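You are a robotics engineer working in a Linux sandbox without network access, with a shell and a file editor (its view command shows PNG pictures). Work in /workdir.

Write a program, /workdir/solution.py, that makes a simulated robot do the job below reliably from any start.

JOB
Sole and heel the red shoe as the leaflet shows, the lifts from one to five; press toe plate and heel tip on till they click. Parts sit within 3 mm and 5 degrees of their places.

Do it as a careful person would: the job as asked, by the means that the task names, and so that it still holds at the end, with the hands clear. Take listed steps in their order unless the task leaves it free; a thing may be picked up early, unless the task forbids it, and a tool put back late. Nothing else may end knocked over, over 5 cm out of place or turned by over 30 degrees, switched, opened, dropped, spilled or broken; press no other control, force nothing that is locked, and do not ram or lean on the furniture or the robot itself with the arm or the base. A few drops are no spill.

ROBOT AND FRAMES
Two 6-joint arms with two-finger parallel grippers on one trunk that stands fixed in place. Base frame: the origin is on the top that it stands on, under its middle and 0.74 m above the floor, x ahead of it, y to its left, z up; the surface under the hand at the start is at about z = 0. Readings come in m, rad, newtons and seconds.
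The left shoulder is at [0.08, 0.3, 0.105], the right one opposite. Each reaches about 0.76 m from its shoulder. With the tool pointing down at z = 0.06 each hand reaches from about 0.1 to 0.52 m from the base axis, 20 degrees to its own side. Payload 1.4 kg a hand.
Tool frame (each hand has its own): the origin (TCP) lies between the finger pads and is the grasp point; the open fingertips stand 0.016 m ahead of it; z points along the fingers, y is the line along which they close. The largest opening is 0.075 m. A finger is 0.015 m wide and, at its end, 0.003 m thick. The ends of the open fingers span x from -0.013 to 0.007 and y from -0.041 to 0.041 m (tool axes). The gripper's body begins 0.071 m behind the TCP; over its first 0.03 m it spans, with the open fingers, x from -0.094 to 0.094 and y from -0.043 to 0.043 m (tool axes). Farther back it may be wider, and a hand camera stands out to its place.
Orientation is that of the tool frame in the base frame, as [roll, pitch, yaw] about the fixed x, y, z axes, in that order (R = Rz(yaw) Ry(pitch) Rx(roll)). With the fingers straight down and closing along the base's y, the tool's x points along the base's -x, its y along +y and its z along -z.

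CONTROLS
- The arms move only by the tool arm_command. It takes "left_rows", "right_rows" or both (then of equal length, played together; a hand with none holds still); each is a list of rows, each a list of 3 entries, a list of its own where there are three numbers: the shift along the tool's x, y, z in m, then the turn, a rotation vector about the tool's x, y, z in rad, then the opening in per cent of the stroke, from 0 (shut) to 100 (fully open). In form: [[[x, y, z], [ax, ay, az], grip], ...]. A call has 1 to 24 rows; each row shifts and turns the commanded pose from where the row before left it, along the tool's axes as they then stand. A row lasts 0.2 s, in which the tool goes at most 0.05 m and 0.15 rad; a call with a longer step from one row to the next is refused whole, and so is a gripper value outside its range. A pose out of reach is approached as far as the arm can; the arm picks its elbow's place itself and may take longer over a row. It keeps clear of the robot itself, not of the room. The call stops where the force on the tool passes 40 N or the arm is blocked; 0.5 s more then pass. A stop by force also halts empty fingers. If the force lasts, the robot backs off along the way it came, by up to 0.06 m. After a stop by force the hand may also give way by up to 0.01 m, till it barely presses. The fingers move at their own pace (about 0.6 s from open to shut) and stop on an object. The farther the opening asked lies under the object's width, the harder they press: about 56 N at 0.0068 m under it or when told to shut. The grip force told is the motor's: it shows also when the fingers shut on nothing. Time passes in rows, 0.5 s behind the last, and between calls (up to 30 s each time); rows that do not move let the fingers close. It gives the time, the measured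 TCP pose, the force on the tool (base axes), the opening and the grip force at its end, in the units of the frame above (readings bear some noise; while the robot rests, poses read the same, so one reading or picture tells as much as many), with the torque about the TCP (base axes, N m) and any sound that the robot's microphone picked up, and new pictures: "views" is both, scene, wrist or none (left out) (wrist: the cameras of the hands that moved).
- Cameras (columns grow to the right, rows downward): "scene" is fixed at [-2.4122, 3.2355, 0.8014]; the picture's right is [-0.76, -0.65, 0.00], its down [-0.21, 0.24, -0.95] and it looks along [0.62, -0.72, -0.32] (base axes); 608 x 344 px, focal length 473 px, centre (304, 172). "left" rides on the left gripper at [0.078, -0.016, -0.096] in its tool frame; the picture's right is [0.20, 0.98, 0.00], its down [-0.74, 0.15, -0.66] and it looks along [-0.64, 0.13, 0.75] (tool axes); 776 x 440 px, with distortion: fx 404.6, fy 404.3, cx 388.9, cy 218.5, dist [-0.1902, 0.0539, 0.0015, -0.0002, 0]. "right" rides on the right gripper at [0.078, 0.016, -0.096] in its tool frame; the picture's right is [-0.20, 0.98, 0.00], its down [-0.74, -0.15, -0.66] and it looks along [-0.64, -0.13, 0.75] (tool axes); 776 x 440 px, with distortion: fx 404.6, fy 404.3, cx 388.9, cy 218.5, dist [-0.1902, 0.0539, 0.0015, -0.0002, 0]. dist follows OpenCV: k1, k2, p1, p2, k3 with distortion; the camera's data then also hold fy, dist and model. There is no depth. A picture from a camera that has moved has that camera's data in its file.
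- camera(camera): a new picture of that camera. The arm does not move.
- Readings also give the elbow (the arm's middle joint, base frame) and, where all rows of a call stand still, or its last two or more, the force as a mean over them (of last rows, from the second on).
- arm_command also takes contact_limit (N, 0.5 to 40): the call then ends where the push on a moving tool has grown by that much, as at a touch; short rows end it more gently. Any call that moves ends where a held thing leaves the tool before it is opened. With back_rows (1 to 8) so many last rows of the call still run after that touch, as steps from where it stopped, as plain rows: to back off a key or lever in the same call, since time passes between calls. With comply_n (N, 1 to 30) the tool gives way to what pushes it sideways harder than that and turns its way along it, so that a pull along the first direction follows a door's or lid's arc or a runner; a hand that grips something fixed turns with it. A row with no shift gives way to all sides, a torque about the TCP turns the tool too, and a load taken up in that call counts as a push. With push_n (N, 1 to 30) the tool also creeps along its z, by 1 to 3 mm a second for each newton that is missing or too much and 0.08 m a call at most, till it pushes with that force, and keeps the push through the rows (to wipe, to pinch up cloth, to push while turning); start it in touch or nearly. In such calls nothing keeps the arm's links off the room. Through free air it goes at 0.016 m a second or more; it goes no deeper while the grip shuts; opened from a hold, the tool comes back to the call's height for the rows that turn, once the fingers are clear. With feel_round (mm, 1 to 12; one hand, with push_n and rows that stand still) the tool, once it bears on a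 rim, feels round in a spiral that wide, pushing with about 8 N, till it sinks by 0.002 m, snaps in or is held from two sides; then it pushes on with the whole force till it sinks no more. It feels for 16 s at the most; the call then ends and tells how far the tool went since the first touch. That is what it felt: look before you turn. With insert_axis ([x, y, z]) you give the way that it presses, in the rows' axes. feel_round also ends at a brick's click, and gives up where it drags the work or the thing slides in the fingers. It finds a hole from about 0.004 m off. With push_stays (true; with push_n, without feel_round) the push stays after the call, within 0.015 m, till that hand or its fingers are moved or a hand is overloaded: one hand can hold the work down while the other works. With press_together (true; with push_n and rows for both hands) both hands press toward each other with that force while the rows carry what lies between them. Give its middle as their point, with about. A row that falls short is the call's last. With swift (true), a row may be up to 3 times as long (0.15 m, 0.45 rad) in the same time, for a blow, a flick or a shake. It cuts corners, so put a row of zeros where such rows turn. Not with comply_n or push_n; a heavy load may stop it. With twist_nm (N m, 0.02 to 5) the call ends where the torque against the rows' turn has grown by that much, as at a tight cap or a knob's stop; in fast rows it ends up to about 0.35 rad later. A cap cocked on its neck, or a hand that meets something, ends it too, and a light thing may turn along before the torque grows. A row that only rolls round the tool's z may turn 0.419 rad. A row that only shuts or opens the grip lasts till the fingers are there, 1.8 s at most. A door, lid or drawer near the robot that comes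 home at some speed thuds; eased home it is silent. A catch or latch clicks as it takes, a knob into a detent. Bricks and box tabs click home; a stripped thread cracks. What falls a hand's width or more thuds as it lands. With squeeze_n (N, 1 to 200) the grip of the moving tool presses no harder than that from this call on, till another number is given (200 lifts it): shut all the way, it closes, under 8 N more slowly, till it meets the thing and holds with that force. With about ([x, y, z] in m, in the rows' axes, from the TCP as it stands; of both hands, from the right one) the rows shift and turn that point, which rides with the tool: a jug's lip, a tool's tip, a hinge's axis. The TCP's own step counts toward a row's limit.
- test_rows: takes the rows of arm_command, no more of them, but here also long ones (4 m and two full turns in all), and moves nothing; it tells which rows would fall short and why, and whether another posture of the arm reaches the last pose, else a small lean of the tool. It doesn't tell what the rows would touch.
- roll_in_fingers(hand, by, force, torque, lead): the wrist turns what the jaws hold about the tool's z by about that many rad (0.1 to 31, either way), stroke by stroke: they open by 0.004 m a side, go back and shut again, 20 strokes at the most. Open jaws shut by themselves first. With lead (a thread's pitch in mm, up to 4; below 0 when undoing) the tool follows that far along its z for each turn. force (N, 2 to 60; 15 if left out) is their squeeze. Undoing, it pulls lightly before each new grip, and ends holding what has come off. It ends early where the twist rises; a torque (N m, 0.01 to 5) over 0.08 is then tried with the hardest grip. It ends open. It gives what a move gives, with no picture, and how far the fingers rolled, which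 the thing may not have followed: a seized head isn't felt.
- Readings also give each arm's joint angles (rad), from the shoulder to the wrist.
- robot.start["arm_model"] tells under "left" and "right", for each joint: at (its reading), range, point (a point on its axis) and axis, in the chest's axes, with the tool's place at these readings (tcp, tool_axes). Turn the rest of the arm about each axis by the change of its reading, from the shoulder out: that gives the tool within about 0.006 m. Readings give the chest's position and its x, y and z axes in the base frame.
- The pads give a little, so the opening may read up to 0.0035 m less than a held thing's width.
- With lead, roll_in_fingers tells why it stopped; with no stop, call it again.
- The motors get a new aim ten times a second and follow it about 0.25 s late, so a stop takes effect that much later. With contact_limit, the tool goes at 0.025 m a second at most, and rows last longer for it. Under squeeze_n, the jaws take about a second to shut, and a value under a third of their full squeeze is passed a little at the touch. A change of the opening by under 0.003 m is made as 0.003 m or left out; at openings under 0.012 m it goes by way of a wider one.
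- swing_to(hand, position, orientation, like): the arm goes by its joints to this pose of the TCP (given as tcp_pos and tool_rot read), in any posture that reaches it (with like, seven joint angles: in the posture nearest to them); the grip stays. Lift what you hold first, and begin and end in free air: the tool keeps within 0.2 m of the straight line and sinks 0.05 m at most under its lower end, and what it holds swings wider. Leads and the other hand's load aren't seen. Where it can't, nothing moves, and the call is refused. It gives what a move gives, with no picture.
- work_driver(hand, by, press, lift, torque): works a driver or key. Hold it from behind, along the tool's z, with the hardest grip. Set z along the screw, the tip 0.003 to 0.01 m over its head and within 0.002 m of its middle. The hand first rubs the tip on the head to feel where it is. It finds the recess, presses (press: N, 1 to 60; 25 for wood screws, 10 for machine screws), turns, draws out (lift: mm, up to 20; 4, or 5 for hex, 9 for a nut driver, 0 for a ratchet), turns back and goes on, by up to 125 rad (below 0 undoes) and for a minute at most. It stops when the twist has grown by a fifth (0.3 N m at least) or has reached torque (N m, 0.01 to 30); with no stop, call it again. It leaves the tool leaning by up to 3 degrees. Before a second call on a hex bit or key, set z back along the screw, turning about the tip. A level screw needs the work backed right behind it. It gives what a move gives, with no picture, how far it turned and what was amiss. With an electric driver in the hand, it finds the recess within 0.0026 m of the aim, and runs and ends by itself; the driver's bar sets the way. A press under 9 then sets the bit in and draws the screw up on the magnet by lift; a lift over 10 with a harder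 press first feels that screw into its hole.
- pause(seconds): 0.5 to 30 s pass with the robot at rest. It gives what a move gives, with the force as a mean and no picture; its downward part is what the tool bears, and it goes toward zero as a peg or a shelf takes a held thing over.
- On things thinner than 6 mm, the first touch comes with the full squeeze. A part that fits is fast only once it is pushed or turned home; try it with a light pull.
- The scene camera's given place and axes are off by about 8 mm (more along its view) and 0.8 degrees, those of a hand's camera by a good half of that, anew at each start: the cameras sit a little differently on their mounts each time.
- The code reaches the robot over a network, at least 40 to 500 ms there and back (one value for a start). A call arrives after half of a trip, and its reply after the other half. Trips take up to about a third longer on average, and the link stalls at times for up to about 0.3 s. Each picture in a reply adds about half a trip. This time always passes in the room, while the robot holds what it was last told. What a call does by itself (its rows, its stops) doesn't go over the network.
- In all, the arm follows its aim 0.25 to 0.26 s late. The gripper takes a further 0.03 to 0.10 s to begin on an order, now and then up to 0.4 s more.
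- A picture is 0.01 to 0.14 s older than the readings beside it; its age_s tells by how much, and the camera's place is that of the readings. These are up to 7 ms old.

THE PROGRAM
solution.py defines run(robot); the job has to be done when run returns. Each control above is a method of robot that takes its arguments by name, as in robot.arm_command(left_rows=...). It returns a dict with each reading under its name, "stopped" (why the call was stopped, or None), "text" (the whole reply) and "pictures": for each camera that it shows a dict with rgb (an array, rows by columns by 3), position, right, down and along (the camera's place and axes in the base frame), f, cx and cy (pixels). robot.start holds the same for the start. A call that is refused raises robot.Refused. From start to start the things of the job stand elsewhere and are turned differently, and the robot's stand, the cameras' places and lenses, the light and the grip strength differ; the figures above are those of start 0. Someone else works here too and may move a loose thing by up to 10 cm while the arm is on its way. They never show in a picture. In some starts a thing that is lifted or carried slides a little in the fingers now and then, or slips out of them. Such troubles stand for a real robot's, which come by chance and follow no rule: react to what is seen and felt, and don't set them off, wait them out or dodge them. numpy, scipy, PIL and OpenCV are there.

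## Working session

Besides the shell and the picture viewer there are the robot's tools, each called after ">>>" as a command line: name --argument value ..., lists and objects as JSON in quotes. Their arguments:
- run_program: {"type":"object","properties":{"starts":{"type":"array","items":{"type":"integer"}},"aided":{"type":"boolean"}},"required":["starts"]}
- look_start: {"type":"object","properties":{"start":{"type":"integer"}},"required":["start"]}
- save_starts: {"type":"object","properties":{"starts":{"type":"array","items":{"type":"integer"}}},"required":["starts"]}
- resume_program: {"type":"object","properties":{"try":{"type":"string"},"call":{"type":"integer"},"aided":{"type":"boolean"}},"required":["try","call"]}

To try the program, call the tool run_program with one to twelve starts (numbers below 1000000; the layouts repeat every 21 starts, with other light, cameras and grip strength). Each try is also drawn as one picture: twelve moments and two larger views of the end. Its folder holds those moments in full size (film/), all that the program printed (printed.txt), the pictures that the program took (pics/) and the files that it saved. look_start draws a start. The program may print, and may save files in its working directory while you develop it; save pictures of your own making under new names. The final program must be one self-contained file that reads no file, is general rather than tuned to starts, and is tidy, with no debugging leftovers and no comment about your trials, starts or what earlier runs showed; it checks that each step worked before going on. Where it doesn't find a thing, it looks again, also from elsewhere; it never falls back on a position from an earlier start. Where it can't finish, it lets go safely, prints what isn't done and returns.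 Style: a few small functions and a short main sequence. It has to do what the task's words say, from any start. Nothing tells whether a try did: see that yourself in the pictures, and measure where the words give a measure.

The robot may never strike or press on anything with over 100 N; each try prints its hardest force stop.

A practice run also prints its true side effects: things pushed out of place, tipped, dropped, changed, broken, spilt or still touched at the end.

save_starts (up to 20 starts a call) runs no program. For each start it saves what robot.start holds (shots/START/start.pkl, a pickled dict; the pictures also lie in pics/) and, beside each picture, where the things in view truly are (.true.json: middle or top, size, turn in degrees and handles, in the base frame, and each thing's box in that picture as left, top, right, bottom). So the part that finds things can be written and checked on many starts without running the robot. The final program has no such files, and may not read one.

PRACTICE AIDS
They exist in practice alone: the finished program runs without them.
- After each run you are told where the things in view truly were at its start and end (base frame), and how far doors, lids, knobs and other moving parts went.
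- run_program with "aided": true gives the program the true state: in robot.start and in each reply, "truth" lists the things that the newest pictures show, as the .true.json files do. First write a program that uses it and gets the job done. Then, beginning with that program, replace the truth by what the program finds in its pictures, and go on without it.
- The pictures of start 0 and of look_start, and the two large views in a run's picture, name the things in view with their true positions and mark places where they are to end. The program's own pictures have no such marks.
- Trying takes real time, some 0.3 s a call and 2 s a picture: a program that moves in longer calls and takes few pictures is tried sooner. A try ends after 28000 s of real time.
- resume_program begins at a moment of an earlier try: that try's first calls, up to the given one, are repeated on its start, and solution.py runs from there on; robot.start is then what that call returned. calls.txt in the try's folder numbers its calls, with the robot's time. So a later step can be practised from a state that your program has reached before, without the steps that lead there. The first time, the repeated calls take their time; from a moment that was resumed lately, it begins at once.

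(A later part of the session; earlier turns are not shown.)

```bash
cd /workdir; grep -a -A400 INJECT runs/053_start99/log.txt | grep -av "confirm\|advance\|choose_" | sed 's/loc \[[^]]*\]//' | cut -c1-190 | awk '!/look/ || NR<75' | head -120
```

```text
[49 68s] INJECT shank 11 17
>>>> The shank slipped from the fingers.
[50 73s] recover
[52 76s] seek shank
[54 80s]   look l shoe:0.70/0.6/0.3 corkf:0.71/0.6/1.4 sole:0.85/0.6/0.9 toepl:0.78/0.7/1.2  F [ 1.3 -2.   2. ] 
[56 94s]   look l shoe:0.69/0.6/0.3 lift2:0.94/0.9/0.7 corkf:0.69/0.6/0.7 sole:0.85/0.7/1.3 toepl:0.84/0.8/1.3  F [ 1.8 -1.5  2.1] 
[58 109s]   look l shoe:0.72/0.7/0.8 corkf:0.65/0.6/1.4 sole:0.87/0.8/1.2 toepl:0.77/0.7/1.0 shank:0.86/0.5/0.7  F [0.5 0.  2.4] 
[59 109s]   look l shoe:0.72/0.7/0.8 corkf:0.63/0.6/1.4 sole:0.87/0.8/1.2 toepl:0.77/0.7/1.0 shank:0.88/0.5/0.7  F [0.5 0.  2.4] 
[61 125s]   look l shoe:0.69/0.7/0.4 lift2:0.90/0.8/1.4 sole:0.86/0.8/0.8 toepl:0.83/0.7/1.1 shank:0.61/0.2/1.4  F [-0.3  0.   1.6] 
[63 126s]   look l shoe:0.59/0.7/0.6 lift2:0.96/0.9/0.3 lift5:0.78/0.6/1.3 corkf:0.68/0.6/0.5 sole:0.85/0.8/0.9 toepl:0.85/0.8/1.1 shank:0.57/0.1/1.4  F [ 1.3 -0.1  1.5] 
[65 129s]   look l shoe:0.72/0.7/0.8 corkf:0.68/0.6/1.4 sole:0.86/0.8/1.2 toepl:0.79/0.8/1.1 shank:0.88/0.5/0.7  F [-2.4  2.4 -3.2] 
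[65 129s]   FOUND shank 1 [351.  227.5   6.5 -30.  -24.1 167.7] truth [0.33, 0.227, 0.014] 28
[65 129s]   NO GRIP [351.  227.5   6.5 -30.  -24.1 167.7]
[65 129s] rake shank
[67 129s]   stroke left tilt 28 [0.4  0.23 0.03] [0.03 0.   0.  ]
[70 151s]   look l shoe:0.68/0.6/0.4 lift3:0.83/0.7/0.5 sole:0.81/0.5/0.3  F [2.9 0.8 1.1] 
[72 153s]   look l shoe:0.65/0.6/0.2 sole:0.80/0.6/0.3  F [1.1 0.8 0.4] 
[74 154s]   look l sole:0.77/0.6/0.3  F [-0.2  0.5  1.5] 
[77 161s]    !! None ['the left forearm leant on something, up to 7 N']
[81 169s] seek shank
[83 172s]   look l shoe:0.68/0.7/0.8 corkf:0.76/0.6/1.4 sole:0.87/0.8/1.2 toepl:0.77/0.7/1.3  F [ 1.5 -1.4  1.7] 
[85 185s]   look l shoe:0.72/0.7/0.7 corkf:0.67/0.6/1.4 sole:0.88/0.8/1.2 toepl:0.79/0.8/0.9 shank:0.86/0.4/0.7  F [-2.5  0.8 -2.1] 
[86 185s]   look l shoe:0.72/0.7/0.7 corkf:0.69/0.6/1.4 sole:0.88/0.8/1.2 toepl:0.80/0.8/0.9 shank:0.86/0.4/0.7  F [-2.5  0.8 -2.1] 
[88 201s]   look l shoe:0.72/0.6/0.5 lift2:0.89/0.8/1.4 sole:0.87/0.8/0.8 toepl:0.81/0.7/1.2 shank:0.79/0.3/1.4  F [2.2 0.5 1.2] 
[88 201s]   FOUND shank 1 [344.5 227.8   7.3 -27.1 -27.3 167.5] truth [0.33, 0.227, 0.014] 28
[88 201s]   NO GRIP [344.5 227.8   7.3 -27.1 -27.3 167.5]
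[88 201s] rake shank
[89 201s]   stroke left tilt 39 [0.3  0.23 0.03] [0.03 0.01 0.  ]
[92 228s]   look l shoe:0.60/0.5/1.6 corkf:0.76/0.6/0.8 toepl:0.71/0.5/1.3 shank:0.57/0.2/1.3  F [-0.7 -0.8  2.8] 
[94 230s]   look l corkf:0.82/0.7/0.9 toepl:0.71/0.6/1.3  F [-1.  -1.6  2.2] 
[96 232s]   look l corkf:0.82/0.7/0.7 toepl:0.71/0.7/1.2 shank:0.50/0.1/1.4  F [0.4 0.7 1.6] 
[104 249s] seek shank
[106 252s]   look l shoe:0.65/0.6/0.8  F [-0.3  0.   1.8] 
[108 266s]   look l shoe:0.77/0.7/0.6 shank:0.83/0.7/0.8  F [-2.2  1.4 -2.5] 
[109 266s]   look l shoe:0.76/0.7/0.6 shank:0.83/0.7/0.9  F [-2.2  1.4 -2.5] 
[111 281s]   look l shoe:0.72/0.7/0.4 lift2:0.91/0.9/1.4 shank:0.66/0.4/1.4  F [-0.1 -0.3  1.8] 
[111 281s]   FOUND shank 1 [341.1 245.8   5.4 -27.1 -44.  164.5] truth [0.33, 0.243, 0.013] 36
[111 281s]   NO GRIP [341.1 245.8   5.4 -27.1 -44.  164.5]
[111 281s] rake shank
[112 281s]   stroke left tilt 38 [0.31 0.25 0.03] [-0.02 -0.03  0.  ]
[115 304s]   look l shoe:0.71/0.7/0.5 shank:0.91/0.9/1.0  F [ 2.2 -0.6  2. ] 
[117 306s]   look l shoe:0.51/0.5/0.3 shank:0.93/0.9/1.0  F [-1.4 -1.9  2.1] 
[119 307s]   look l shoe:0.58/0.4/0.2 shank:0.91/0.8/1.0  F [ 0.  -1.1  2.4] 
[126 322s] seek shank
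[128 325s]   look l shoe:0.71/0.6/0.6  F [0.5 0.5 1.7] 
[130 338s]   look l shoe:0.76/0.7/0.6 shank:0.90/0.6/0.8  F [-3.7  0.5 -1.9] 
[131 338s]   look l shoe:0.77/0.7/0.6 shank:0.89/0.6/0.8  F [-3.7  0.5 -1.9] 
[133 354s]   look l shoe:0.70/0.6/0.5 lift2:0.89/0.8/1.4 corkf:0.59/0.2/0.4 shank:0.60/0.4/1.4  F [ 0.7 -1.   2.1] 
[133 354s]   FOUND shank 1 [345.8 244.2   1.6 -26.4 -46.3 158.9] truth [0.33, 0.242, 0.012] 29
[133 354s]   NO GRIP [345.8 244.2   1.6 -26.4 -46.3 158.9]
[133 354s] rake shank
[135 354s]   stroke left tilt 38 [0.31 0.25 0.03] [-0.02  0.02  0.  ]
[138 391s]   look l shoe:0.70/0.6/0.4 shank:0.84/0.4/1.0  F [0.7 0.1 1.9] 
[140 393s]   look l shoe:0.69/0.7/0.3 shank:0.89/0.5/1.0  F [-1.  -0.5  2.2] 
[142 395s]   look l shank:0.89/0.6/1.0  F [-1.1 -0.2  2.5] 
[149 409s] seek shank
[151 411s]   look l shoe:0.74/0.6/0.4  F [ 1.5 -2.1  2.4] 
[153 428s]   look l shoe:0.75/0.7/0.5 shank:0.90/0.7/1.0  F [-0.2 -0.2  1.3] 
[154 428s]   look l shoe:0.76/0.7/0.5 shank:0.90/0.7/1.0  F [-0.2 -0.2  1.3] 
[156 445s]   look l shoe:0.68/0.6/0.2 lift2:0.91/0.8/1.3 shank:0.69/0.4/1.4  F [ 0.2 -1.   1.3] 
[156 445s]   FOUND shank 1 [321.  257.8   3.2 -24.4 -26.5 161.6] truth [0.307, 0.258, 0.012] 28
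[156 445s]   NO GRIP [321.  257.8   3.2 -24.4 -26.5 161.6]
[156 445s] rake shank
[157 445s]   stroke left tilt 22 [0.28 0.27 0.03] [ 0.02 -0.03  0.  ]
[160 477s]   look l shank:0.88/0.6/1.0  F [1.3 0.1 2.2] 
[162 479s]   look l shank:0.89/0.7/1.0  F [-1.   0.2  2.2] 
[164 481s]   look l shank:0.91/0.8/1.0  F [ 0.1 -0.6  1.7] 
[171 496s] seek shank
[173 499s]   look l shoe:0.67/0.6/0.6  F [ 0.  -1.9  1.1] 
[175 513s]   look l shoe:0.75/0.7/0.5 shank:0.91/0.8/1.0  F [-2.7  0.7 -2.4] 
[176 513s]   look l shoe:0.76/0.7/0.5 shank:0.92/0.8/1.0  F [-2.7  0.7 -2.4] 
[178 530s]   look l shoe:0.75/0.7/0.3 lift2:0.90/0.8/1.1 shank:0.67/0.5/1.4  F [0.4 0.  2.5] 
[178 530s]   FOUND shank 1 [320.8 252.4   2.7 -28.2 -12.9 161.4] truth [0.309, 0.254, 0.011] 21
[178 530s]   NO GRIP [320.8 252.4   2.7 -28.2 -12.9 161.4]
[178 530s] rake shank
[180 530s]   stroke left tilt 11 [0.28 0.27 0.03] [-0.03 -0.01  0.  ]
[194 577s] seek shank
[201 611s]   FOUND shank 1 [300.3 238.6   3.9 -27.2 -10.3 159.1] truth [0.29, 0.241, 0.011] 20
[201 611s]   NO GRIP [300.3 238.6   3.9 -27.2 -10.3 159.1]
[201 611s] rake shank
[207 611s]   stroke left tilt 11 [0.24 0.26 0.03] [-0.06  0.02  0.  ]
[215 654s]    !! stopped in row 1 (left hand): the force on the tool changed by as much as w []
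[217 661s]    !! stopped in row 21 (left hand): the force on the tool passed its limit at 40 []
[221 668s] seek shank
[228 704s]   FOUND shank 1 [297.3 240.9   1.  -32.1   4.1 157.4] truth [0.286, 0.245, 0.007] 23
[228 704s]   NO GRIP [297.3 240.9   1.  -32.1   4.1 157.4]
[228 704s] rake shank
[232 704s]   stroke left tilt 40 [0.32 0.24 0.02] [-0.06  0.02  0.  ]
[246 764s] seek shank
[253 803s]   FOUND shank 1 [257.3 245.9   0.8 -34.5   2.4 168.8] truth [0.245, 0.248, 0.007] 23
[253 803s]   NO GRIP [257.3 245.9   0.8 -34.5   2.4 168.8]
[253 803s] rake shank
[262 803s]   stroke left tilt 44 [0.29 0.24 0.03] [-0.02 -0.09  0.  ]
[277 858s] seek shank
[284 896s]   FOUND shank 1 [258.9 246.2   0.7 -34.9   1.4 170.2] truth [0.247, 0.247, 0.007] 23
[284 896s]   NO GRIP [258.9 246.2   0.7 -34.9   1.4 170.2]
[284 896s] rake shank
[293 896s]   stroke left tilt 21 [0.29 0.24 0.03] [-0.05 -0.08  0.  ]
[304 941s]    !! stopped in row 7 (left hand): the arm was blocked (hand on something outsid []
[308 949s] seek shank
[315 990s]   FOUND shank 1 [261.1 241.2   0.5 -35.9   1.3 175.3] truth [0.249, 0.241, 0.007] 23
[315 990s]   NO GRIP [261.1 241.2   0.5 -35.9   1.3 175.3]
[315 990s] rake shank
>>>> Stopped: the shank lies out of reach. Not done: shank, cork filler, sole, toe plate, lift 1, lift 2, lift 3, lift 4, lift 5, heel tip.
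[315 990s] recover
>>>> cpu 589
```

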